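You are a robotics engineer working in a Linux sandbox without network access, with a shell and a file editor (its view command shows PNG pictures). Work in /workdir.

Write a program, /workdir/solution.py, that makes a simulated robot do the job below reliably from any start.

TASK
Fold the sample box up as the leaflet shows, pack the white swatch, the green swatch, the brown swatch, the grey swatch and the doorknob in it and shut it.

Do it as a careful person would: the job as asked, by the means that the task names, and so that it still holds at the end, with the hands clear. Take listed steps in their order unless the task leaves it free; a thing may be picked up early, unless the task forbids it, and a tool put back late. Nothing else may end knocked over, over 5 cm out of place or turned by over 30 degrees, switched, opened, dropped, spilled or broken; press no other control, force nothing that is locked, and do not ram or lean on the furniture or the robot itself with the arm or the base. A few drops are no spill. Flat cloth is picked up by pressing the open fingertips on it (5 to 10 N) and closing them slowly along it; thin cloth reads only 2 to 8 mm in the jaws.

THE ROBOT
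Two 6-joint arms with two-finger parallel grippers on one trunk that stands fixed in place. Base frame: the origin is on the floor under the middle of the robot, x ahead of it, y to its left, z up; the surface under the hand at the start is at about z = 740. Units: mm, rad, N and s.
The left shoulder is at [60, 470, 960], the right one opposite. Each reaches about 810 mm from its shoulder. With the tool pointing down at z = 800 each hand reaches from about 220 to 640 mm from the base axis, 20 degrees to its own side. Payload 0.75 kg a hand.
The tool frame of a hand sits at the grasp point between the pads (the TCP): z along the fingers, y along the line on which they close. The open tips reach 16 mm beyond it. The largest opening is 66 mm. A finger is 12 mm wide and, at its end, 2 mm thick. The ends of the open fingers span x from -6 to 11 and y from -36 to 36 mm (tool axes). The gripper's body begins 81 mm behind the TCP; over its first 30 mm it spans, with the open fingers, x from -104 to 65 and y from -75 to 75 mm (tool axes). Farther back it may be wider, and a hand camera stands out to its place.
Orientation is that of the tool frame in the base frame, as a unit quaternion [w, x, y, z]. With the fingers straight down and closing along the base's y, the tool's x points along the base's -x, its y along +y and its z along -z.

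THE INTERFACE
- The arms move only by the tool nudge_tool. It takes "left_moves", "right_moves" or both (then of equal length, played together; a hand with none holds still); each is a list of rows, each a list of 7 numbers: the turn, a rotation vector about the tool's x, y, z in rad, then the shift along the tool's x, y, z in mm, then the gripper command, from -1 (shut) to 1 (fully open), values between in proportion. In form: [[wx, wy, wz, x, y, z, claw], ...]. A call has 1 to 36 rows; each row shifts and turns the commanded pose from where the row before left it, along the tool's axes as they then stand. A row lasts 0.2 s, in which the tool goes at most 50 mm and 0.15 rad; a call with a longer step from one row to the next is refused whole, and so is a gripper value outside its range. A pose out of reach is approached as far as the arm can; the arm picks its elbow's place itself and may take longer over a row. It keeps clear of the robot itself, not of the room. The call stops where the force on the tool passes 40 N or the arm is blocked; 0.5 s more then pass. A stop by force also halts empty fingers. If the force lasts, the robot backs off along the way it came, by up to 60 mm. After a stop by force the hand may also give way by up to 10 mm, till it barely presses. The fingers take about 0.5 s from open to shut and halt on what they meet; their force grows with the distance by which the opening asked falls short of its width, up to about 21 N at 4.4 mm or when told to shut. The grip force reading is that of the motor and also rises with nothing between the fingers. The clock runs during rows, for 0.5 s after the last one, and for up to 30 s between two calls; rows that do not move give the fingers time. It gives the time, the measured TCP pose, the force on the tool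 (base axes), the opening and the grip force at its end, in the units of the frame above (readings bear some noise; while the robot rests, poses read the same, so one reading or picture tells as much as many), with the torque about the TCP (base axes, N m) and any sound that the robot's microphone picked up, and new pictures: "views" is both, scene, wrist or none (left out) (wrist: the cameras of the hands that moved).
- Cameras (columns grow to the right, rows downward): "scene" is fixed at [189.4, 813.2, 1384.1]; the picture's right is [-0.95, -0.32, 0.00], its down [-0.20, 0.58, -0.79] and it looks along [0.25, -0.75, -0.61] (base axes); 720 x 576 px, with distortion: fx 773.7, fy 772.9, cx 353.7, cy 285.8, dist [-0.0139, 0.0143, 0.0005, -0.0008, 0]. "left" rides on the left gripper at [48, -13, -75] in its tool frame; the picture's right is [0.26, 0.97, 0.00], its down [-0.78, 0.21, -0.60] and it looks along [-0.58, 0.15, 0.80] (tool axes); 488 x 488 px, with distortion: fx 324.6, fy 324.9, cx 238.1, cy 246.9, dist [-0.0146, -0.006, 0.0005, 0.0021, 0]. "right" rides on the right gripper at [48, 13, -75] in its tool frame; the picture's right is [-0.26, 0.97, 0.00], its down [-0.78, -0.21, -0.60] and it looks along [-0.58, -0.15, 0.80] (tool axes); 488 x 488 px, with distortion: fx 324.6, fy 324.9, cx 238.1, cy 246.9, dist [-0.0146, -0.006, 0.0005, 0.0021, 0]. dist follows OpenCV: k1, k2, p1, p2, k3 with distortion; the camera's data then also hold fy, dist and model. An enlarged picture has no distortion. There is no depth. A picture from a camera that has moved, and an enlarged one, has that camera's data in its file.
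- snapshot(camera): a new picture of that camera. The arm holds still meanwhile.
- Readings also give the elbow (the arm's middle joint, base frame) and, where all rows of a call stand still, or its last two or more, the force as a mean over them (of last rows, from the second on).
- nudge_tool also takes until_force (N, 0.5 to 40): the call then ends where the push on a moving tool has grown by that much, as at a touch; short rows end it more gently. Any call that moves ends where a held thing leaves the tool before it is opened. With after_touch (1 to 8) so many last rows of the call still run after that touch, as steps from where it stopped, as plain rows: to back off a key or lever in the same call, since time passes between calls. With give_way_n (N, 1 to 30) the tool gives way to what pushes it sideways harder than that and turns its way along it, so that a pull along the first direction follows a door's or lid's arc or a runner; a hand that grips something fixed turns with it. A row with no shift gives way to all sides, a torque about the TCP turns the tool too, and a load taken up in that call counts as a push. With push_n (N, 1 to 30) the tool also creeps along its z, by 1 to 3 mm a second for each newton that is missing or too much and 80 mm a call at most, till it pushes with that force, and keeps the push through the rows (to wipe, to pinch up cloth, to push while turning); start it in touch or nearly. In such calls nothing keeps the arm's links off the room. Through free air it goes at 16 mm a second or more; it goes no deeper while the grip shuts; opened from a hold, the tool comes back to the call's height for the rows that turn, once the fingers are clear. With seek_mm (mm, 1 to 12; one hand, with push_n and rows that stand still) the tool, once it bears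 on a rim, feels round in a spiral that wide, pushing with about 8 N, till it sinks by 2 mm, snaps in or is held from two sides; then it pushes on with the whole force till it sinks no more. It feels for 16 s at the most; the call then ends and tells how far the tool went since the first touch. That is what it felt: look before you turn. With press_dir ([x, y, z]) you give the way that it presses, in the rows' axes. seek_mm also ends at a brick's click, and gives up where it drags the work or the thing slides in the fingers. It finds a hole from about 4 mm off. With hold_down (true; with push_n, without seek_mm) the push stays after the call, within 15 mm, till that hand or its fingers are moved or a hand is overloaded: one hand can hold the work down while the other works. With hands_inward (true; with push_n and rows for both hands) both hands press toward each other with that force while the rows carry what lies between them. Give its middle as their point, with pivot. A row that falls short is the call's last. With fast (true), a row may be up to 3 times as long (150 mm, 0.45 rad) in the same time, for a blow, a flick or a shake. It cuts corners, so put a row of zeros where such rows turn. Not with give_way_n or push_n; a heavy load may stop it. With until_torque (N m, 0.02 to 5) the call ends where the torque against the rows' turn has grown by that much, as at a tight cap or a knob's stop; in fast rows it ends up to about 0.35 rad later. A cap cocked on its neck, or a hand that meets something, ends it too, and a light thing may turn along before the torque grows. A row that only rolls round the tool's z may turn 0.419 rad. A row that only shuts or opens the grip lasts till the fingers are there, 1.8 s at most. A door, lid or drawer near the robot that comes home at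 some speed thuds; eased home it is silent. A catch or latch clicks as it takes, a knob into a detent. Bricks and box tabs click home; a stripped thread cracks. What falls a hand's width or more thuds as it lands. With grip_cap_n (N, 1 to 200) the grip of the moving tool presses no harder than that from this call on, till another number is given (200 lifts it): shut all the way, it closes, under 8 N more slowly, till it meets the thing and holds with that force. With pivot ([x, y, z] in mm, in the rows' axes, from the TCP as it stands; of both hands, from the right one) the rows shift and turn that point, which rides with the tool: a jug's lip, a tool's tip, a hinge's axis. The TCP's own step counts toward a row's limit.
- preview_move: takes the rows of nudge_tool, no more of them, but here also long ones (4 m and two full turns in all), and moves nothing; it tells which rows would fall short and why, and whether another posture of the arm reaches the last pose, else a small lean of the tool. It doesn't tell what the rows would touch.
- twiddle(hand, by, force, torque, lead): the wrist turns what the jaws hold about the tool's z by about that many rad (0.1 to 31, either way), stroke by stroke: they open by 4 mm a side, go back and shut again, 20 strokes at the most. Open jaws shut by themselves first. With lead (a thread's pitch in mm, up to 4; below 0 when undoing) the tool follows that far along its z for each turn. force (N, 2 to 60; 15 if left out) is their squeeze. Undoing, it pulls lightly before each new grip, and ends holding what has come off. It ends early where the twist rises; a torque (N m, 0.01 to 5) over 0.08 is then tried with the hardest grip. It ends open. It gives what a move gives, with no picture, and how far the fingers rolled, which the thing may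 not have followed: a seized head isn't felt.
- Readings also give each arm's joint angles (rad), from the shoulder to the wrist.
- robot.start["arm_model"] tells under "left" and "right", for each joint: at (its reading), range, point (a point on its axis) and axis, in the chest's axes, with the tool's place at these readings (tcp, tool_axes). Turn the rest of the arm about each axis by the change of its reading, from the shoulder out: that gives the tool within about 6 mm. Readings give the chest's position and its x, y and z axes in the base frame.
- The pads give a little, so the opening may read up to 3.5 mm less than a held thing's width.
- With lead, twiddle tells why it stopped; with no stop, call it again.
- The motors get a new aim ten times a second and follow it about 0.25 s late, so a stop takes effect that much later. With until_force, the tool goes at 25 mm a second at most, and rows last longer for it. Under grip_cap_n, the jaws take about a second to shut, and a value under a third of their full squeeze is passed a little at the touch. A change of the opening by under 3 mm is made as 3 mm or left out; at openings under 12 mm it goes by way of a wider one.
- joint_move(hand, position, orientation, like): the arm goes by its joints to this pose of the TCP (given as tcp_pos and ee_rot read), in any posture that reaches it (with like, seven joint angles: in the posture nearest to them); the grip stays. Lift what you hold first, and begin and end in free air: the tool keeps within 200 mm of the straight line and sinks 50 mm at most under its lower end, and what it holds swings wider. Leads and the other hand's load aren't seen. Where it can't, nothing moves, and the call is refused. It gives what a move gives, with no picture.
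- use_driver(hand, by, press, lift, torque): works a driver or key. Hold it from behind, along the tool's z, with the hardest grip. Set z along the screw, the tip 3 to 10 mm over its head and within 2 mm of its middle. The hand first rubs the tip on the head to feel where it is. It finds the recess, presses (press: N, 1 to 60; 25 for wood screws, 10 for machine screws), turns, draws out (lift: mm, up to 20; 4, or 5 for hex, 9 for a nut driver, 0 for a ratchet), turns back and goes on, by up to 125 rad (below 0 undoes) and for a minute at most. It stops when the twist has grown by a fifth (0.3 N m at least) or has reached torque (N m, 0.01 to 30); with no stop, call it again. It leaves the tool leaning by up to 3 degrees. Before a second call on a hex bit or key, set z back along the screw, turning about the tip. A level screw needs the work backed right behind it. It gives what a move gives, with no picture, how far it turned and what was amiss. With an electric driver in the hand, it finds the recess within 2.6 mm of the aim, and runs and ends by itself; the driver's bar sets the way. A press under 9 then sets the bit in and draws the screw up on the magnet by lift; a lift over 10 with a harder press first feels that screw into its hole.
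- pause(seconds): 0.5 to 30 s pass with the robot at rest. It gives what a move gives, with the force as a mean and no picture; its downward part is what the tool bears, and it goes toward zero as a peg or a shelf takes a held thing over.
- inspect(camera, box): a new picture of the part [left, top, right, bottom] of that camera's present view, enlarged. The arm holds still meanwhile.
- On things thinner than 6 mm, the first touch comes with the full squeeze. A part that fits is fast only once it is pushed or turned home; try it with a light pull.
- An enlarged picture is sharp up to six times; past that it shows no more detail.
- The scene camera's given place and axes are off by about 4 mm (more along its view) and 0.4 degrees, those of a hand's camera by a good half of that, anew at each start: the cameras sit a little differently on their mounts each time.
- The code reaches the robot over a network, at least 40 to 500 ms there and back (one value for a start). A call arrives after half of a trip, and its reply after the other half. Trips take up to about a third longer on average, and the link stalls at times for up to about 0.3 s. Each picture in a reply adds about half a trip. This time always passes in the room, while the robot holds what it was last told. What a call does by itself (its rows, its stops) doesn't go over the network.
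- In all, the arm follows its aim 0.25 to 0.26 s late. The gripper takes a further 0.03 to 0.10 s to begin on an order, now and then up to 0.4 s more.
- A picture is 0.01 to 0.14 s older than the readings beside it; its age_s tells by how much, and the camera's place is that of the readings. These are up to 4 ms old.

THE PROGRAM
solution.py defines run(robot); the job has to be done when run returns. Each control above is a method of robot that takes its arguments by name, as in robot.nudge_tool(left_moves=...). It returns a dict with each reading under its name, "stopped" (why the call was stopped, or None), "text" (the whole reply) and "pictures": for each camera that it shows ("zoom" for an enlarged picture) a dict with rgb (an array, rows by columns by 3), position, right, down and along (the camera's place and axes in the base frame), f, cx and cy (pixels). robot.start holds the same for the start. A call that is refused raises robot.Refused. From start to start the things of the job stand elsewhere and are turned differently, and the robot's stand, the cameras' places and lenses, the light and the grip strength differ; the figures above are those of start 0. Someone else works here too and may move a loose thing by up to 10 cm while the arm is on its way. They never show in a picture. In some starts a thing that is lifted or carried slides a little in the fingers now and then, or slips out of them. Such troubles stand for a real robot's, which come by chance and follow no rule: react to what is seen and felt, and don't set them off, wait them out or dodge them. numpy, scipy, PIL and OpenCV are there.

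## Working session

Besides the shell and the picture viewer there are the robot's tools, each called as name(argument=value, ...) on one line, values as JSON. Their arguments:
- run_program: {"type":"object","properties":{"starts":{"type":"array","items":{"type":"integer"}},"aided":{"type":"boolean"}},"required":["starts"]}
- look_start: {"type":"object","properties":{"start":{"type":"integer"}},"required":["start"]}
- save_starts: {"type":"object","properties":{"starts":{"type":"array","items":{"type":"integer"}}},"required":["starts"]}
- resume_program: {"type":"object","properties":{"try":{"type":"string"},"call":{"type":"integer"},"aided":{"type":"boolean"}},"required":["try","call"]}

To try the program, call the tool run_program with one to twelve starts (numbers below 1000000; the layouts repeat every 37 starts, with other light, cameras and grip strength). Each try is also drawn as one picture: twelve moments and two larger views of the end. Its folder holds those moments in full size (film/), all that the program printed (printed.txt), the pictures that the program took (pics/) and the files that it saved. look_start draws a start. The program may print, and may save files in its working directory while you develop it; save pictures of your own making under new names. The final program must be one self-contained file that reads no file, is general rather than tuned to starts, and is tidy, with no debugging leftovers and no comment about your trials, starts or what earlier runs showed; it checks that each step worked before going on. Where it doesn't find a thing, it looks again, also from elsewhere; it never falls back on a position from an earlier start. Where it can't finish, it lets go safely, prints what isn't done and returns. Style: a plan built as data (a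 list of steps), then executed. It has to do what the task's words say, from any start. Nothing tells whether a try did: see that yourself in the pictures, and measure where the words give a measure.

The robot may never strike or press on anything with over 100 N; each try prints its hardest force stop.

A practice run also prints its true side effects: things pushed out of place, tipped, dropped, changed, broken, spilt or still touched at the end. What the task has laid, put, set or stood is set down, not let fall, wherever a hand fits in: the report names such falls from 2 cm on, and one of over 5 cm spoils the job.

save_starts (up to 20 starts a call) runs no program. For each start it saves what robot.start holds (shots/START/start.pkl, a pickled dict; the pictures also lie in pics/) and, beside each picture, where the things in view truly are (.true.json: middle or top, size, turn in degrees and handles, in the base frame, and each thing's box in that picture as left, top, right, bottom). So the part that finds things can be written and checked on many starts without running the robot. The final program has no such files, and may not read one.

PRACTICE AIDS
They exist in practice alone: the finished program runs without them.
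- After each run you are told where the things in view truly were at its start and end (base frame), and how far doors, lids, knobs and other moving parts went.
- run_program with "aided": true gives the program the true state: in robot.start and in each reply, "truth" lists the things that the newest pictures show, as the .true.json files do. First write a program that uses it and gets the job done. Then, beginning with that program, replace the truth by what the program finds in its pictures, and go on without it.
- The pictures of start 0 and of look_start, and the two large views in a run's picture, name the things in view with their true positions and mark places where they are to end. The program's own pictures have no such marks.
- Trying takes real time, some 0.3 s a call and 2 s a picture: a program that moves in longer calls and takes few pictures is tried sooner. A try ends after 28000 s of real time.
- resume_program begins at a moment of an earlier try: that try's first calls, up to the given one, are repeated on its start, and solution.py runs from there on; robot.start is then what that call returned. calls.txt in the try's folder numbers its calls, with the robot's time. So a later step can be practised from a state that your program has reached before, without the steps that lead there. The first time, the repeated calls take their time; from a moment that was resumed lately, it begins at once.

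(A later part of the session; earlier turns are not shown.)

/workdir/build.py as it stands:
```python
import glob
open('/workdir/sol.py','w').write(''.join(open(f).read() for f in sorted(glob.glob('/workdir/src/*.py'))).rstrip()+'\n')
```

```bash
cd /workdir; cat src/f_fold.py
```

```text
# ---------------------------------------------------------------------------- holding and sliding

FACINGS = (1, -1)
FACING_OPTIONS = {(facing,): 0 for facing in FACINGS}
WAYSIDE, BEST_REACHED = np.array([372.0, 5, 0]), np.array([420.0, 80])


def tips(axes, point, across=0, along=0):
    """The tool's frame when its tips, this far across and along from their middle, are at a point."""
    return pose(axes, point - axes @ [TIP_CENTRE + along, across, TIP])


def astride(crease, stance, roll, point, outward=0):
    """The tool's frame with its jaws across a crease, rolled about it by an angle.

    The stance is (place along the crease, lean along it, facing). `point` is y + iz in the crease's
    frame: where the tips are, taken `outward` from their middle.
    """
    along, lean, facing = stance
    axes = rot_x(roll * DEG) @ rot_y(lean * DEG) @ np.diag([facing, -facing, -1])
    return crease @ tips(axes, [along, point.real, point.imag], -facing * outward, 5 * facing * np.sign(lean))


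def in_profile(job, point, pointing, facing):
    """Tips at v + iz, the fingers at an angle from straight down towards +v, closing along u."""
    z = np.array([0, np.sin(pointing * DEG), -np.cos(pointing * DEG)])
    return job.box.frame @ tips(aim(z, np.cross([facing, 0, 0], z)), [0, point.real, point.imag])


def stances(places, leans, lean_cost):
    return {(along, lean, facing): 0.3 * rank + lean_cost * abs(lean)
            for rank, along in enumerate(places) for lean in leans for facing in FACINGS}


def seated(job, hand, crease, stance, depth):
    """With the inner tip on the card: the crease's frame as if that tip were at `depth`, and its true depth."""
    planned = astride(crease, stance, 0, -depth + 1j, -OPEN / 2)
    tip = place(inverse(planned) @ crease, [stance[0], -depth, 1])
    along, y, z = place(inverse(crease) @ job.arms[hand].tool(), tip)
    return crease @ pose(at=[along - stance[0], y + depth, z - 1]), -y


def pinch(job, hand, tool):
    """Goes to a frame astride a flap and shuts the jaws on it."""
    job.move(hand, tool, step=15, free=True)
    job.move(hand, Way(width=0, rows=3), hold=2)
    if not 0.8 < job.width(hand) < 9:
        raise Trouble('the fingers have missed the card')


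def hold_down(job, hand, spots, clear_of, force):
    """Keeps the box in place with shut fingertips, at one of some spots of its flat parts."""
    def path(rank, tilt, swing, roll):
        point = place(job.box.frame, [*spots[rank], CARD])
        heading = np.arctan2(*(point - SHOULDER[hand])[1::-1])
        axes = rot_z(heading + swing * DEG) @ rot_y(np.pi - tilt * DEG) @ rot_z(roll * DEG)
        tool = raised(tips(axes, point), np.abs(axes[2, :2]) @ [5, 2])
        return [raised(tool, 70), tool]

    options = {(rank, tilt, swing, roll): 0.3 * rank + 0.08 * tilt + 0.005 * abs(roll)
               for rank in range(len(spots)) for tilt in (10, 20, 30, 40) for swing in (-40, -20, 0, 20, 40)
               for roll in (0, 90, -90, 150, -150)}
    option = job.choose([hand], options, path, 0, clear_of, standing_card(job.box)).option
    job.approach(hand, lambda: path(*option)[0], 0)
    job.land(hand, path(*option)[1], force)
    job.engaged.add(hand)


def slide(job, station):
    """Takes the box by a raised side wall and slides it to a spot, or first to where both hands reach it."""
    goals = [station] + [WAYSIDE] * int(norm(job.box.spot[:2] - WAYSIDE[:2]) > 15)

    def astride_wall(wall, stance):
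        angle = job.box.folds[wall]
        return astride(job.box.crease(wall), stance, angle - 90, 24 * turned(angle))

    def path(rank, wall, *stance):
        box = job.box
        grasp = inverse(box.frame) @ astride_wall(wall, stance)
        frames = [on_table(box.spot + (goals[rank] - box.spot) * part) @ grasp for part in np.linspace(0, 1, 5)]
        return [raised(frames[0], 60), *frames, raised(frames[-1], 60)]

    options = {}
    for wall in SIDES:
        card = standing_card(job.box, (wall,))
        for stance, cost in stances((0, 20, -20, 40, -40, 60, -60, 72, -72), range(-30, 31, 10), 0.15).items():
            free = gap(hand_balls(astride_wall(wall, stance), 43), card)
            if job.box.folds[wall] > 55 and free > 3:
                cost += 2 * max(12 - free, 0)
                options.update({(rank, wall, *stance): 30 * rank + cost for rank in range(len(goals))})
    _, hand, option, balls = job.choose(HANDS, options, path, 40)
    job.make_room(hand, balls)
    job.approach(hand, lambda: path(*option)[0], 43)
    _, grasp, *frames, above = path(*option)
    pinch(job, hand, grasp)
    job.belief.loosen(8, 3)
    job.move(hand, *[raised(frame, 1) for frame in frames], step=8)
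    job.belief.mean[Belief.SPOT] = goals[option[0]]
    job.move(hand, Way(width=33, rows=3), above)
    job.check(hand)


def drag(job, towards):
    """Draws the box some way towards a point, with fingertips pressed on its floor."""
    hand, off = 'left' if job.box.spot[1] > 0 else 'right', towards - job.box.spot[:2]
    direction = unit(np.r_[off, 0])
    shift = direction * min(norm(off), 60)
    hold_down(job, hand, [(u, v) for u in (0, -40) for v in (-60, -20, 20)], (), 18)
    job.belief.loosen(8, 4)
    job.move(hand, Way(moved(job.arms[hand].goal(), shift), force=DOWN * 18 + direction * 12), step=6)
    job.belief.mean[Belief.SPOT][:2] += shift[:2]
    job.leave(hand, 80)
    job.find_box()


def bring_box(job, station):
    """Sees to it that the box lies at a station (x, y, yaw in degrees), or near it if no wall can be gripped.

    After a step has overreached, even a small miss is put right.
    """
    goal = np.array(station) * [1, 1, DEG]
    for slack in (0.25 if job.overreached else 1, 1, 1, 1):
        off = job.box.spot - goal
        if norm(off[:2]) < 10 * slack and abs(off[2]) < 4 * DEG * slack:
            return
        try:
            slide(job, goal)
        except NoWay:
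            if norm(off[:2]) < 20:
                return
            drag(job, goal[:2])
    raise Trouble('the box does not follow the hand')


# ---------------------------------------------------------------------------- creasing flaps

SIDES = ('near side', 'far side')
Flap = namedtuple('Flap', 'length places last_stroke')
FLAPS = {
    'near side': Flap(51, (0, 20, -20, 40, -40, 60, -60, 72, -72), 137),
    'far side': Flap(51, (0, -20, 20, -40, 40, -60, 60), 137),
    'top': Flap(50.1, (-15, 0, 15), 122),
    'near wing': Flap(42.5, (-235, -250, -220), 164),
    'far wing': Flap(42.5, (250, 235, 265), 164),
    'tuck': Flap(42.7, (0, 15, -15), 122),
}
Stroke = namedtuple('Stroke', 'end grip squeeze inward dwell')
TOP_WIDTH = 6.8
STEEPEST_ROLL = 45
DIPS = (0.35, 0.8, 1.2, -0.1)


def bend_of(box, name):
    """A flap's angle; the top of the front wall and the inner wall count as one flap."""
    return box.folds[name] + (box.folds['inner'] if name == 'top' else 0)


def creased(job, name, goal):
    return bend_of(job.box, name) >= goal


def section(name, angle):
    """The root and the edge of a flap's outer face, as y + iz in its crease's frame."""
    root = TOP_WIDTH * turned(angle / 2) if name == 'top' else 0
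    return root + turned(angle) * (np.array([0, FLAPS[name].length]) - 0.5j * CARD)


def opening(name, angle, depth, roll):
    """The opening at which the outer finger meets a flap, with the inner tip `depth` inside its crease."""
    root, edge = (section(name, angle) + depth - 0.5j * CARD) * turned(-roll)
    at_tip = np.interp(0, [root.imag, edge.imag], [root.real, edge.real]) if root.imag < 0 < edge.imag else -np.inf
    return max(edge.real - edge.imag * np.tan(5 * DEG), at_tip)


def first_roll(angle):
    return np.interp(angle, [1, 4, 12, 40], [-2.6, -2.2, 0, 3])


def stroke_depth(name, angle):
    """How far inside the crease the inner tip can stand, with the outer one clear of the flap's edge."""
    margin = 4 if name == 'top' else 6.5 if angle < 20 else 4
    deepest = 11 if angle < 5 else FLAPS[name].length * (0.8 if FLAPS[name].last_stroke < 160 else 0.88)
    return min(OPEN - section(name, angle)[1].real - margin, deepest)


def stroke_rolls(name, depth, start, end):
    """(angle, roll) pairs at which the outer finger carries the flap's edge along without sliding."""
    def edge(angle):
        return section(name, angle)[1] + depth - 0.5j * CARD

    first = first_roll(start)
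    height = max((edge(start) * turned(-first)).imag, 0)
    for angle in np.linspace(start, end, max(2, int((end - start) / 6) + 1)):
        roll = (np.angle(edge(angle)) - np.arcsin(min(1, height / abs(edge(angle))))) / DEG
        least = np.interp(angle - start, [0, 35], [first, STEEPEST_ROLL]) if start > 45 else first
        yield angle, np.clip(roll, least, STEEPEST_ROLL)


def expect_bend(job, name, angle, spread):
    inner = bend_of(job.box, name) - job.box.folds[name]
    job.foresee({name: angle - inner}, spread, [{name: other} for other in (0, 15, 32, 50, 68)])


def stroke_for(name, start):
    """The stroke that suits a flap which stands at an angle."""
    if start < 5:
        return Stroke(41 if name == 'top' else 25, 7, 11, 3, 3)
    if start < 26:
        return Stroke(41 if name == 'top' else start + 49, 7, 8, 3, 3)
    if start < 50:
        return Stroke(120, 12, 4, 4, 1)
    return Stroke(FLAPS[name].last_stroke, 200, 0, 0, 5)


def rock(job, hand, crease):
    """Rocks the open jaws from their outer tip onto the inner one; returns the roll at which both would touch."""
    def tip_heights():
        ends = place(inverse(crease) @ job.arms[hand].tool(), [(TIP_CENTRE, y, TIP) for y in (-OPEN / 2, OPEN / 2)])
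        return ends[np.argsort(ends[:, 1]), 2]

    tool, outer = job.arms[hand].tool(), tip_heights()[1]
    middle = pose(crease[:3, :3], place(tool, [TIP_CENTRE, 0, TIP]))
    job.move(hand, Way(middle @ pose(rot_x(4 * DEG)) @ inverse(middle) @ tool, force=DOWN * 22, rows=3), hold=2)
    return (outer - tip_heights()[0]) / OPEN / DEG


def set_astride(job, hand, name, stance, depth, dip):
    """Stands the open jaws astride a flap; returns its crease's frame as felt, and the inner tip's true depth.

    On a flat flap the frame is tilted so that the outer tip bears on the table, by `dip` degrees.
    """
    start, crease = bend_of(job.box, name), job.box.crease(name)
    flat = start < 5
    landing = raised(astride(crease, stance, -4.6 if flat else first_roll(start), 1j - depth, -OPEN / 2), 2.3 * flat)
    job.move(hand, raised(landing, section(name, start)[1].imag + 14))
    job.land(hand, landing, 22)
    level = rock(job, hand, crease) if flat else None
    crease, true_depth = seated(job, hand, crease, stance, depth)
    if not flat:
        return crease, true_depth
    level += CARD * (1 / OPEN - 1 / (section(name, 0)[1].real + true_depth)) / DEG
    tilt = np.clip(level - first_roll(0), -2.5, 2.5) - dip
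    return crease @ pose(rot_x(tilt * DEG), [0, -depth, 1]) @ pose(at=[0, depth, -1]), true_depth


def stroke(job, hand, name, stance, dip):
    """Bends a flap further: the inner fingertip pins the card while the hand rolls round it."""
    start = bend_of(job.box, name)
    end, grip, squeeze, inward, dwell = stroke_for(name, start)
    springs_to = max(0.59 * end - (13 if name == 'top' else 0.5 if dwell > 3 else 5.5), start)
    depth = stroke_depth(name, start)
    crease, true_depth = set_astride(job, hand, name, stance, depth, dip)

    def at(roll, width):
        return astride(crease, stance, roll, 1j - depth, -width / 2)

    away = max(unit((crease[:3, 3] - SHOULDER[hand]) * [1, 1, 0]) @ crease[:3, 1], 0)
    ways = []
    for angle, roll in stroke_rolls(name, true_depth, start, end):
        width = opening(name, angle, true_depth, roll)
        if start < 50:
            force = DOWN * (24 + 5 * away - 4 * (end > 100)) - crease[:3, 1] * (inward + (9 if end > 100 else 5) * away)
        else:
            force = DOWN * np.interp(angle, [90, 150], [17, 22])
        slow = start < 5 and angle < 14 or 26 <= start < 50
        ways.append(Way(at(roll, width), width - squeeze, force, rows=2 if slow else 1))
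    job.move(hand, replace(ways[0], force=DOWN * 20, rows=2), step=3, hold=3, grip=grip)
    if name == 'top' and start < 26 and job.width(hand) < opening(name, start, 1, first_roll(start)):
        raise Trouble('the fingertip is too near the crease')
    expect_bend(job, name, springs_to, 3.5)
    job.move(hand, *ways[1:], step=7, hold=2, grip=grip)
    slipped, stalled = start < 26 and job.width(hand) < ways[-1].width + 1, start >= 26 and job.width(hand) > width + 8
    if slipped or stalled:
        expect_bend(job, name, start + 10 * stalled, 4 + 4 * stalled)
    job.wait(dwell)
    width = min(job.width(hand) + 25, OPEN)
    tip = inverse(crease) @ job.arms[hand].tool() @ inverse(ways[-1].tool) @ crease
    crease = crease @ pose(at=[0, place(tip, [stance[0], -depth, 1])[1] + depth, 0])
    job.move(hand, Way(at(roll, width), width, DOWN * 10), Way(at(3, OPEN), OPEN, DOWN * 10), step=8)
    job.leave(hand, section(name, springs_to)[1].imag + 14)
    aside = moved(job.arms[hand].goal(), crease[:3, :3] @ [0, -35, 10])
    if springs_to > 55 and job.arms[hand].reaches(aside):
        job.move(hand, aside)
    job.belief.loosen(5 if end > 100 else 3, 1)
    if stalled:
        job.find_box()
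    else:
        job.check(hand)


def crease_path(job, name, goal, stance):
    """Where the hand waits above a flap, and the extremes of its strokes on the way to an angle."""
    crease, angle, deepest = job.box.crease(name), bend_of(job.box, name), stroke_depth(name, goal - 15)
    extremes = [(-2.6, stroke_depth(name, angle), 66), (20, 9, 66), (34, 9, 60)]
    if goal > 26:
        extremes += [(45, 9, 50), (45, deepest, 45), (45, deepest, 10)]
    frames = [astride(crease, stance, roll, 1.5j - depth, -width / 2) for roll, depth, width in extremes]
    return [raised(frames[0], section(name, angle)[1].imag + 50), *frames]


def choose_crease(job, name, goal):
    options = stances(FLAPS[name].places, range(-30, 31, 6), 0.5)
    return job.choose(HANDS, options, lambda *stance: crease_path(job, name, goal, stance))


def crease_flap(job, name, goal):
    """Creases a flap stroke by stroke, until it stays at an angle."""
    _, hand, stance, balls = choose_crease(job, name, goal)
    job.make_room(hand, balls)
    job.approach(hand, lambda: crease_path(job, name, goal, stance)[0], OPEN)
    for count in range(9):
        if creased(job, name, goal):
            return
        hover = crease_path(job, name, goal, stance)[0]
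        if norm(hover[:2, 3] - job.arms[hand].goal()[:2, 3]) > 85 or job.arms[hand].goal()[2, 3] > TABLE + 130:
            job.travel(hand, hover, OPEN)
        stroke(job, hand, name, stance, DIPS[count % len(DIPS)] - 0.8 * (name == 'top'))
    raise Trouble(f'the {name} does not stay up')


def first_side(job):
    """Raises the side wall that is easier to reach where the blank lies, enough to have a handle on it."""
    def cost(name):
        with suppress(Trouble):
            return choose_crease(job, name, 74).cost - 0.5 * job.box.folds[name]
        return np.inf

    if min(map(cost, SIDES)) > 20:
        drag(job, BEST_REACHED)
    name = min(SIDES, key=cost)
    crease_flap(job, name, 58 if name == 'near side' else 74)


def prise_top(job, hand):
    """Breaks the crease below the top strip, from under the inner wall while the other hand pins the front wall.

    A squeeze on the inner wall's edge may break its own crease instead, so that only opens a gap.
    """
    def way(stance, tip, force=0j):
        crease = job.box.crease('top')
        return Way(astride(crease, stance, -50, tip, 25), 50, crease[:3, :3] @ [0, force.real, force.imag])

    def path(*stance):
        arc = [way(stance, turned(angle) * (28 - 2j), turned(angle) * 1j * force)
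               for angle, force in ((15, 0), (30, 4), (45, 8), (60, 9), (72, 9), (84, 9))]
        return [way(stance, 66 + 50j), way(stance, 66), way(stance, 45 + 1j, 2j), way(stance, 30 + 2j, 2j), *arc]

    crease_flap(job, 'top', 6)
    if creased(job, 'top', 26):
        return
    _, _, stance, balls = job.choose([hand], stances((-25, 25), (0,), 0), path)
    upright = standing_card(job.box.folded({'top': 92}), set(PANELS) - {'inner'})
    hold_down(job, OTHER[hand], [(u, 122) for u in (0, 15, -15, 30, -30)], np.vstack([balls, upright]), 28)
    job.approach(hand, lambda: path(*stance)[0].tool, 50)
    _, landing, *ways = path(*stance)
    job.land(hand, landing.tool, 4)
    lift = job.arms[hand].tool()[2, 3] - landing.tool[2, 3] + 1.5
    ways = [replace(each, tool=raised(each.tool, lift)) for each in [landing, *ways]]
    expect_bend(job, 'top', 37, 8)
    job.move(hand, *ways, step=5)
    job.wait(4)
    away = backed(ways[4].tool, 65)
    job.move(hand, *ways[-2:4:-1], Way(ways[4].tool), Way(away, step=20), Way(raised(away, 40), step=20), step=8)
    job.leave(OTHER[hand], 80)
    job.check(hand)
    if not creased(job, 'top', 26):
        raise Trouble('the inner wall has not come up')


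def turn_ear(job, name, hand, end, spots):
    """Pinches an ear and swings it in past square, while the other hand holds the blank."""
    side, height = PANELS[name].parent, 15 if end < 140 else 31

    def frames(facing, lean, angles):
        for angle in angles:
            flap = job.box.folded({side: 89, name: angle}).flap(name)
            point = place(flap, [np.sign(flap[2, 0]) * (PANELS[side].crease + height), 42, 0])
            z = DOWN + unit((point - SHOULDER[hand]) * [1, 1, 0]) * np.tan(lean * DEG)
            yield tips(aim(z - flap[:3, 2] * (z @ flap[:3, 2]), flap[:3, 1] * facing), point)

    def path(facing, lean):
        swing = list(frames(facing, lean, np.linspace(job.box.folds[name], end, 12)))
        return [raised(swing[0], 75 - height), *swing]

    options = {(facing, lean): 0.1 * lean for facing in FACINGS for lean in (0, 12, 24)}
    _, _, option, balls = job.choose([hand], options, path, 30)
    hold_down(job, OTHER[hand], spots, balls, 16)
    job.approach(hand, lambda: path(*option)[0], 43)
    _, grasp, *swing = path(*option)
    pinch(job, hand, grasp)
    rest = 0.58 * end
    job.foresee({name: rest})
    job.move(hand, *swing, step=10)
    job.wait(5)
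    back = list(frames(*option, np.linspace(end, rest + 3, 5)))
    job.move(hand, *back[1:], Way(width=23, rows=3), Way(raised(back[-1], 85 - height), step=25), step=12)
    job.check(hand)
    job.leave(OTHER[hand], 80)
    if job.box.folds[name] < rest - 20:
        raise Trouble(f'the {name} has not stayed in')


# ---------------------------------------------------------------------------- the double front wall

WALL_HEIGHT, FORK_PLACE = 51.2, 32
LOCKED = {'front': 89.5, 'top': 90, 'inner': 90, 'near side': 89.5, 'far side': 89.5,
          'near front ear': 90, 'far front ear': 90}
SPRUNG = [{'front': front, 'top': top, 'inner': inner, 'near side': 78, 'far side': 78,
           'near front ear': 78, 'far front ear': 78}
          for front in (35, 52) for top, inner in ((40, 0), (60, 0), (60, 30), (60, 55))]


class Brace:
    """A hand that stands astride a side wall and holds it upright, so that its ear lies low."""
    DEPTH = 35

    def __init__(self, job, hand, name, places, clear_of):
        def path(roll, *stance):
            return [astride(job.box.crease(name), stance, roll, 1.5j - self.DEPTH, -width / 2)
                    for width in (OPEN, opening(name, 90, self.DEPTH, roll))]

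        options = {(roll, *stance): cost + 0.1 * roll for roll in (6, 15, 25)
                   for stance, cost in stances(places, range(-30, 31, 10), 0.1).items()}
        option = job.choose([hand], options, path, 60, clear_of, standing_card(job.box, (name,))).option
        job.approach(hand, lambda: raised(path(*option)[0], 70), OPEN)
        job.land(hand, path(*option)[0], 20)
        job.engaged.add(hand)
        self.job, self.hand, self.name, self.roll, self.stance = job, hand, name, option[0], option[1:]
        self.crease, self.depth = seated(job, hand, job.box.crease(name), self.stance, self.DEPTH)

    def way(self, width, force):
        return Way(astride(self.crease, self.stance, self.roll, 1j - self.DEPTH, -width / 2), width, force)

    def hold(self, angle, press=20, push=0):
        """Holds the wall at an angle, pressing the floor down and pushing it towards the front."""
        way = self.way(opening(self.name, angle, self.depth, self.roll), self.job.box.frame[:3, :3] @ [0, push, -press])
        self.job.move(self.hand, replace(way, width=way.width + 1.5, rows=2), step=3)
        self.job.belief.expect(self.name, angle - 3, 3)

    def place(self):
        return place(self.job.arms[self.hand].tool(), [TIP_CENTRE, 0, TIP])[:2]

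    def release(self):
        self.job.move(self.hand, self.way(OPEN, DOWN * 12), step=5)
        self.job.leave(self.hand, 80)


def at_front(job, facing, outer_tip, roll, width, force=0j):
    """A waypoint astride the front wall; the tip and the force are y + iz in its crease's frame."""
    crease = job.box.crease('front')
    return Way(astride(crease, (FORK_PLACE, 0, facing), roll, outer_tip, width / 2), width,
               crease[:3, :3] @ [0, force.real, force.imag])


def under_front(job, facing, angle, force):
    """The outer tip of the open jaws holds the front wall at an angle."""
    roll = np.interp(angle, [50, 80], [-53, -58])
    return at_front(job, facing, turned(angle) * (43 - 0.5j * CARD), roll, OPEN, force)


def over_front(job, facing, angle, reach, height, force):
    """The outer tip holds the front wall upright; the inner one has the inner wall rolled to an angle."""
    top = WALL_HEIGHT + TOP_WIDTH * turned(min(88, angle - 8))
    outer_tip = CARD / 2 + 1j * height
    span = outer_tip - 1j * (top + turned(angle) * (reach - 0.5j * CARD))
    return at_front(job, facing, outer_tip, min(np.angle(span) / DEG, 0), abs(span), force)


def entry_path(job, facing):
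    """The outer finger slips under the front wall and raises it."""
    entry = turned(job.box.folds['front']) * (43 - 17j)
    entry = entry.real + 1j * max(entry.imag, 6)
    return ([at_front(job, facing, entry + offset, -52, OPEN) for offset in (35 + 65j, 35 + 27j, 0)]
            + [under_front(job, facing, 62, -4 + 2j), under_front(job, facing, 80, -8 + 2j)])


def fork_path(job, facing):
    """With the front wall upright, the inner finger lays its top level."""
    return [over_front(job, facing, 60, 28, 41, -10 + 0j), over_front(job, facing, 70, 30, 38, -8 - 12j)]


def roll_path(job, facing):
    """The jaws close and stand up, and so roll the inner wall down over the ears."""
    keys = ((95, 32, 34, -1 - 6j), (115, 33, 30, -1 - 8j), (130, 34, 26, -1 - 9j), (145, 35, 22, -9j))
    return [over_front(job, facing, *key) for key in keys] + [at_front(job, facing, 1.5 + 16j, 0, 28, -3j)]


def lift_path(job, facing):
    """The front wall is drawn up by the inner wall."""
    box, frames = job.box, []
    for part in np.linspace(0, 1, 8):
        front, top = box.folds['front'], box.folds['top']
        flap = box.folded({'front': front + (72 - front) * part, 'top': top - 5 * part}).flap('inner')
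        frames.append(tips(aim(-flap[:3, 1], flap[:3, 0] * facing), place(flap, [-30, 26, 0])))
    return [backed(frames[0], 45), *frames]


def lift_front(job, hand, facing):
    job.approach(hand, lambda: lift_path(job, facing)[0], 43)
    _, *frames = lift_path(job, facing)
    pinch(job, hand, frames[0])
    job.foresee({'front': 35, 'top': job.box.folds['top'] - 3}, 4)
    job.move(hand, *frames[1:], step=10)
    job.wait(5)
    away = backed(frames[-4], 45)
    job.move(hand, *frames[-2:-5:-1], Way(width=43, rows=3), Way(away, step=25), raised(away, 30), step=12)
    job.check(hand)
    if job.box.folds['front'] < 22:
        raise Trouble('the front wall has not come up')


def stand_front(job, hand, facing, brace):
    """Pushes the front wall against the side wall's end, harder and harder, as the box gives way."""
    job.approach(hand, lambda: entry_path(job, facing)[0].tool, OPEN)
    _, lower, *ways = entry_path(job, facing)
    job.engaged.add(hand)
    job.foresee({'front': 86, 'top': 73, 'inner': 3, 'near front ear': 100, 'far front ear': 90}, 4, SPRUNG)
    job.move(hand, replace(lower, step=15), ways[0], step=7)
    held_at, lag = brace.place(), np.inf
    job.move(hand, *ways[1:], step=7)
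    for force in (10, 13, 16, 19, 22):
        job.move(hand, replace(under_front(job, facing, 90.5, 2j - force), rows=2), step=5)
        job.wait(2)
        job.belief.mean[Belief.SPOT][:2] += brace.place() - held_at
        held_at = brace.place()
        lag = (job.arms[hand].tool() - under_front(job, facing, 90.5, 0j).tool)[:3, 3] @ job.box.frame[:3, 1]
        if lag < 3:
            break
    if lag > 6:
        raise Trouble('the front wall does not come upright')
    job.wait(3)


def follow(job, hand, ways):
    """Rolls the inner wall along a path, and checks that the jaws could close on the way."""
    job.move(hand, *ways, step=7)
    if job.width(hand) > ways[-1].width + 7:
        raise Trouble('the inner wall does not roll over')


def roll_over(job, hand):
    """Raises the front wall and rolls the inner wall over both ears; returns the facing of the hand that holds it."""
    helper, flat = OTHER[hand], job.box.folds['front'] < 22

    def whole_path(facing):
        return entry_path(job, facing)[2:] + fork_path(job, facing) + roll_path(job, facing)

    lift = job.choose([hand], FACING_OPTIONS, lambda facing: lift_path(job, facing), 30) if flat else None
    _, _, (facing,), balls = job.choose([hand], FACING_OPTIONS, whole_path)
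    early = np.vstack([hand_balls(way.tool, way.width) for way in entry_path(job, facing) + fork_path(job, facing)])
    brace = Brace(job, helper, 'far side', (20, 35, 0), np.vstack([early, lift.balls]) if flat else early)
    brace.hold(89)
    if flat:
        lift_front(job, hand, *lift.option)
    brace.hold(90, 27, 5)
    stand_front(job, hand, facing, brace)
    follow(job, hand, fork_path(job, facing))
    brace.hold(92, 27, 3)
    job.wait(3)
    brace.release()
    job.belief.loosen(7, 2, 3)
    brace = Brace(job, helper, 'near side', (-20, -35, 0), balls)
    if job.box.folds['front'] < 70:
        raise Trouble('the front wall has fallen back')
    brace.hold(92)
    follow(job, hand, roll_path(job, facing))
    job.foresee({**LOCKED, 'top': 97, 'inner': 50}, 2, SPRUNG)
    brace.release()
    return facing


def straddle_path(job, facing):
    return [at_front(job, facing, 12 + 1j * height, 0, 56) for height in (90, 16)]


def straddle_front(job, hand):
    """Sets the open jaws over the double wall as it stands, and returns their facing."""
    facing, = job.choose([hand], FACING_OPTIONS, lambda facing: straddle_path(job, facing)).option
    job.approach(hand, lambda: straddle_path(job, facing)[0].tool, 56)
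    job.move(hand, straddle_path(job, facing)[1], step=12, free=True)
    job.engaged.add(hand)
    return facing


def squeeze_tabs(job, hand, facing):
    """Draws the inner wall's foot along the floor, easing its load, then rolls the tabs down into their slots."""
    job.move(hand, at_front(job, facing, 1.5 + 5j, 0, 29, -2 - 6j), step=4, hold=3)
    tip = place(inverse(job.box.crease('front')) @ job.arms[hand].tool(), [0, 0, TIP])

    def squeeze(width, force, drop=0, roll=0):
        job.move(hand, replace(at_front(job, facing, 1.5 + 1j * (tip[2] - drop), roll, width, force), width=0),
                 step=4, hold=3)

    for width, force in ((22, 0j), (20, 10j), (16, 10 + 12j), (12, 20 + 12j), (10, 22 + 16j),
                         (10, 25 + 18j), (10, 27 + 12j), (10, 27 + 20j)):
        squeeze(width, force)
        job.wait(3)
        if job.width(hand) < 5:
            raise Trouble('the inner wall has slipped from the fingers')
        if job.width(hand) < 12:
            squeeze(9, 16 + 8j)
            job.wait(2)
            squeeze(9, 10 - 20j, 2)
            squeeze(9, 10 - 20j, 2, 5)
            job.wait(2)
            return
    raise Trouble('the tabs have not reached their slots')


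def release_front(job, hand):
    """Lets go of the double wall, under a light load that keeps the tabs in."""
    job.foresee(LOCKED, 1, SPRUNG)
    job.arms[hand].target = job.arms[hand].q
    job.move(hand, Way(force=DOWN * 8, rows=2), Way(width=40, force=DOWN * 8, rows=3))
    job.leave(hand, 80)
    job.belief.loosen(4, 2)
    job.check(hand)
    job.leave(OTHER[hand], 80)
    if job.box.folds['front'] < 80:
        raise Trouble('the front wall has sprung open')


def press_top(job, hand):
    """Presses the double wall down, with the fingertips across its top."""
    def path(facing):
        tool = in_profile(job, 85.5 + 54j, 0, facing)
        return [raised(tool, 45), tool]

    option = job.choose([hand], FACING_OPTIONS, path, 0).option
    job.approach(hand, lambda: path(*option)[0], 0)
    job.land(hand, path(*option)[1], 28)
    job.wait(3)
    job.leave(hand, 70)
    job.check(hand)


def lock_front(job, hand):
    """Rolls the front wall over the ears, and works its tabs into their slots until they click."""
    if not front_locked(job):
        facing = (roll_over if job.box.folds['front'] < 80 else straddle_front)(job, hand)
        hold_down(job, OTHER[hand], [(FORK_PLACE + u, v) for u, v in ((0, 20), (0, 0), (0, -20), (-20, -20))], (), 32)
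        squeeze_tabs(job, hand, facing)
        release_front(job, hand)
    press_top(job, hand)
    if not front_locked(job):
        raise Trouble('the tabs have not clicked home')


def front_locked(job):
    return job.clicks > 0 and job.box.folds['front'] > 80
```

```bash
cd /workdir; ls runs/084_start191 | head; tail -110 runs/084_start191/calls.txt | cut -c1-170; cat dev.sh
```

```text
calls.txt
film
film.png
pics
printed.txt
solution.py
323 678.2 s snapshot
324 685.6 s nudge_tool
325 686.4 s nudge_tool
326 690.0 s nudge_tool
327 690.0 s snapshot
328 691.4 s nudge_tool
329 693.0 s nudge_tool
330 694.4 s nudge_tool
331 695.7 s nudge_tool
332 702.8 s nudge_tool
333 703.8 s nudge_tool
334 703.8 s snapshot
335 704.1 s snapshot
336 711.4 s nudge_tool
337 716.5 s nudge_tool
338 716.6 s snapshot
339 720.3 s nudge_tool
340 720.3 s snapshot
341 722.2 s nudge_tool
342 723.8 s nudge_tool
343 725.0 s nudge_tool
344 730.7 s nudge_tool
345 734.3 s nudge_tool
346 734.3 s snapshot
347 738.2 s nudge_tool
348 738.2 s snapshot
349 740.9 s nudge_tool
350 740.9 s snapshot
351 747.4 s nudge_tool
352 747.4 s snapshot
353 754.8 s nudge_tool
354 755.6 s nudge_tool
355 759.2 s nudge_tool
356 759.2 s snapshot
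357 760.6 s nudge_tool
358 762.2 s nudge_tool
359 763.6 s nudge_tool
360 765.0 s nudge_tool
361 772.0 s nudge_tool
362 773.0 s nudge_tool
363 773.0 s snapshot
364 773.3 s snapshot
365 780.6 s nudge_tool
366 785.8 s nudge_tool
367 785.9 s snapshot
368 789.5 s nudge_tool
369 789.6 s snapshot
370 791.7 s nudge_tool
371 793.4 s nudge_tool
372 794.6 s nudge_tool
373 800.4 s nudge_tool
374 804.0 s nudge_tool
375 804.1 s snapshot
376 807.9 s nudge_tool
377 807.9 s snapshot
378 810.6 s nudge_tool
379 810.6 s snapshot
380 817.1 s nudge_tool
381 817.2 s snapshot
382 824.6 s nudge_tool
383 825.3 s nudge_tool
384 828.9 s nudge_tool
385 829.0 s snapshot
386 830.4 s nudge_tool
387 832.0 s nudge_tool
388 833.4 s nudge_tool
389 834.7 s nudge_tool
390 841.8 s nudge_tool
391 842.9 s nudge_tool
392 842.9 s snapshot
393 843.2 s snapshot
394 850.6 s nudge_tool
395 855.8 s nudge_tool
396 855.8 s snapshot
397 859.5 s nudge_tool
398 859.5 s snapshot
399 861.6 s nudge_tool
400 863.2 s nudge_tool
401 864.7 s nudge_tool
402 870.4 s nudge_tool
403 874.0 s nudge_tool
404 874.0 s snapshot
405 877.8 s nudge_tool
406 877.9 s snapshot
407 880.6 s nudge_tool
408 880.6 s snapshot
409 887.1 s nudge_tool
410 887.2 s snapshot
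411 894.6 s nudge_tool
412 895.4 s nudge_tool
413 899.0 s nudge_tool
414 899.0 s snapshot
415 900.7 s nudge_tool
416 902.3 s nudge_tool
417 903.7 s nudge_tool
418 905.1 s nudge_tool
419 912.1 s nudge_tool
420 913.1 s nudge_tool
421 913.1 s snapshot
422 913.4 s snapshot
423 920.7 s nudge_tool
424 925.9 s nudge_tool
425 926.0 s snapshot
426 929.6 s nudge_tool
427 929.7 s snapshot
428 931.6 s nudge_tool
429 933.1 s nudge_tool
430 934.5 s nudge_tool
431 940.2 s nudge_tool
432 943.8 s nudge_tool
# usage: dev.sh stop limit
python3 build.py && cat > solution.py <<F
import sys; sys.path.insert(0,'/workdir')
from harness import go
def run(robot): go(robot,${1:-99},${2:-99})
F
```

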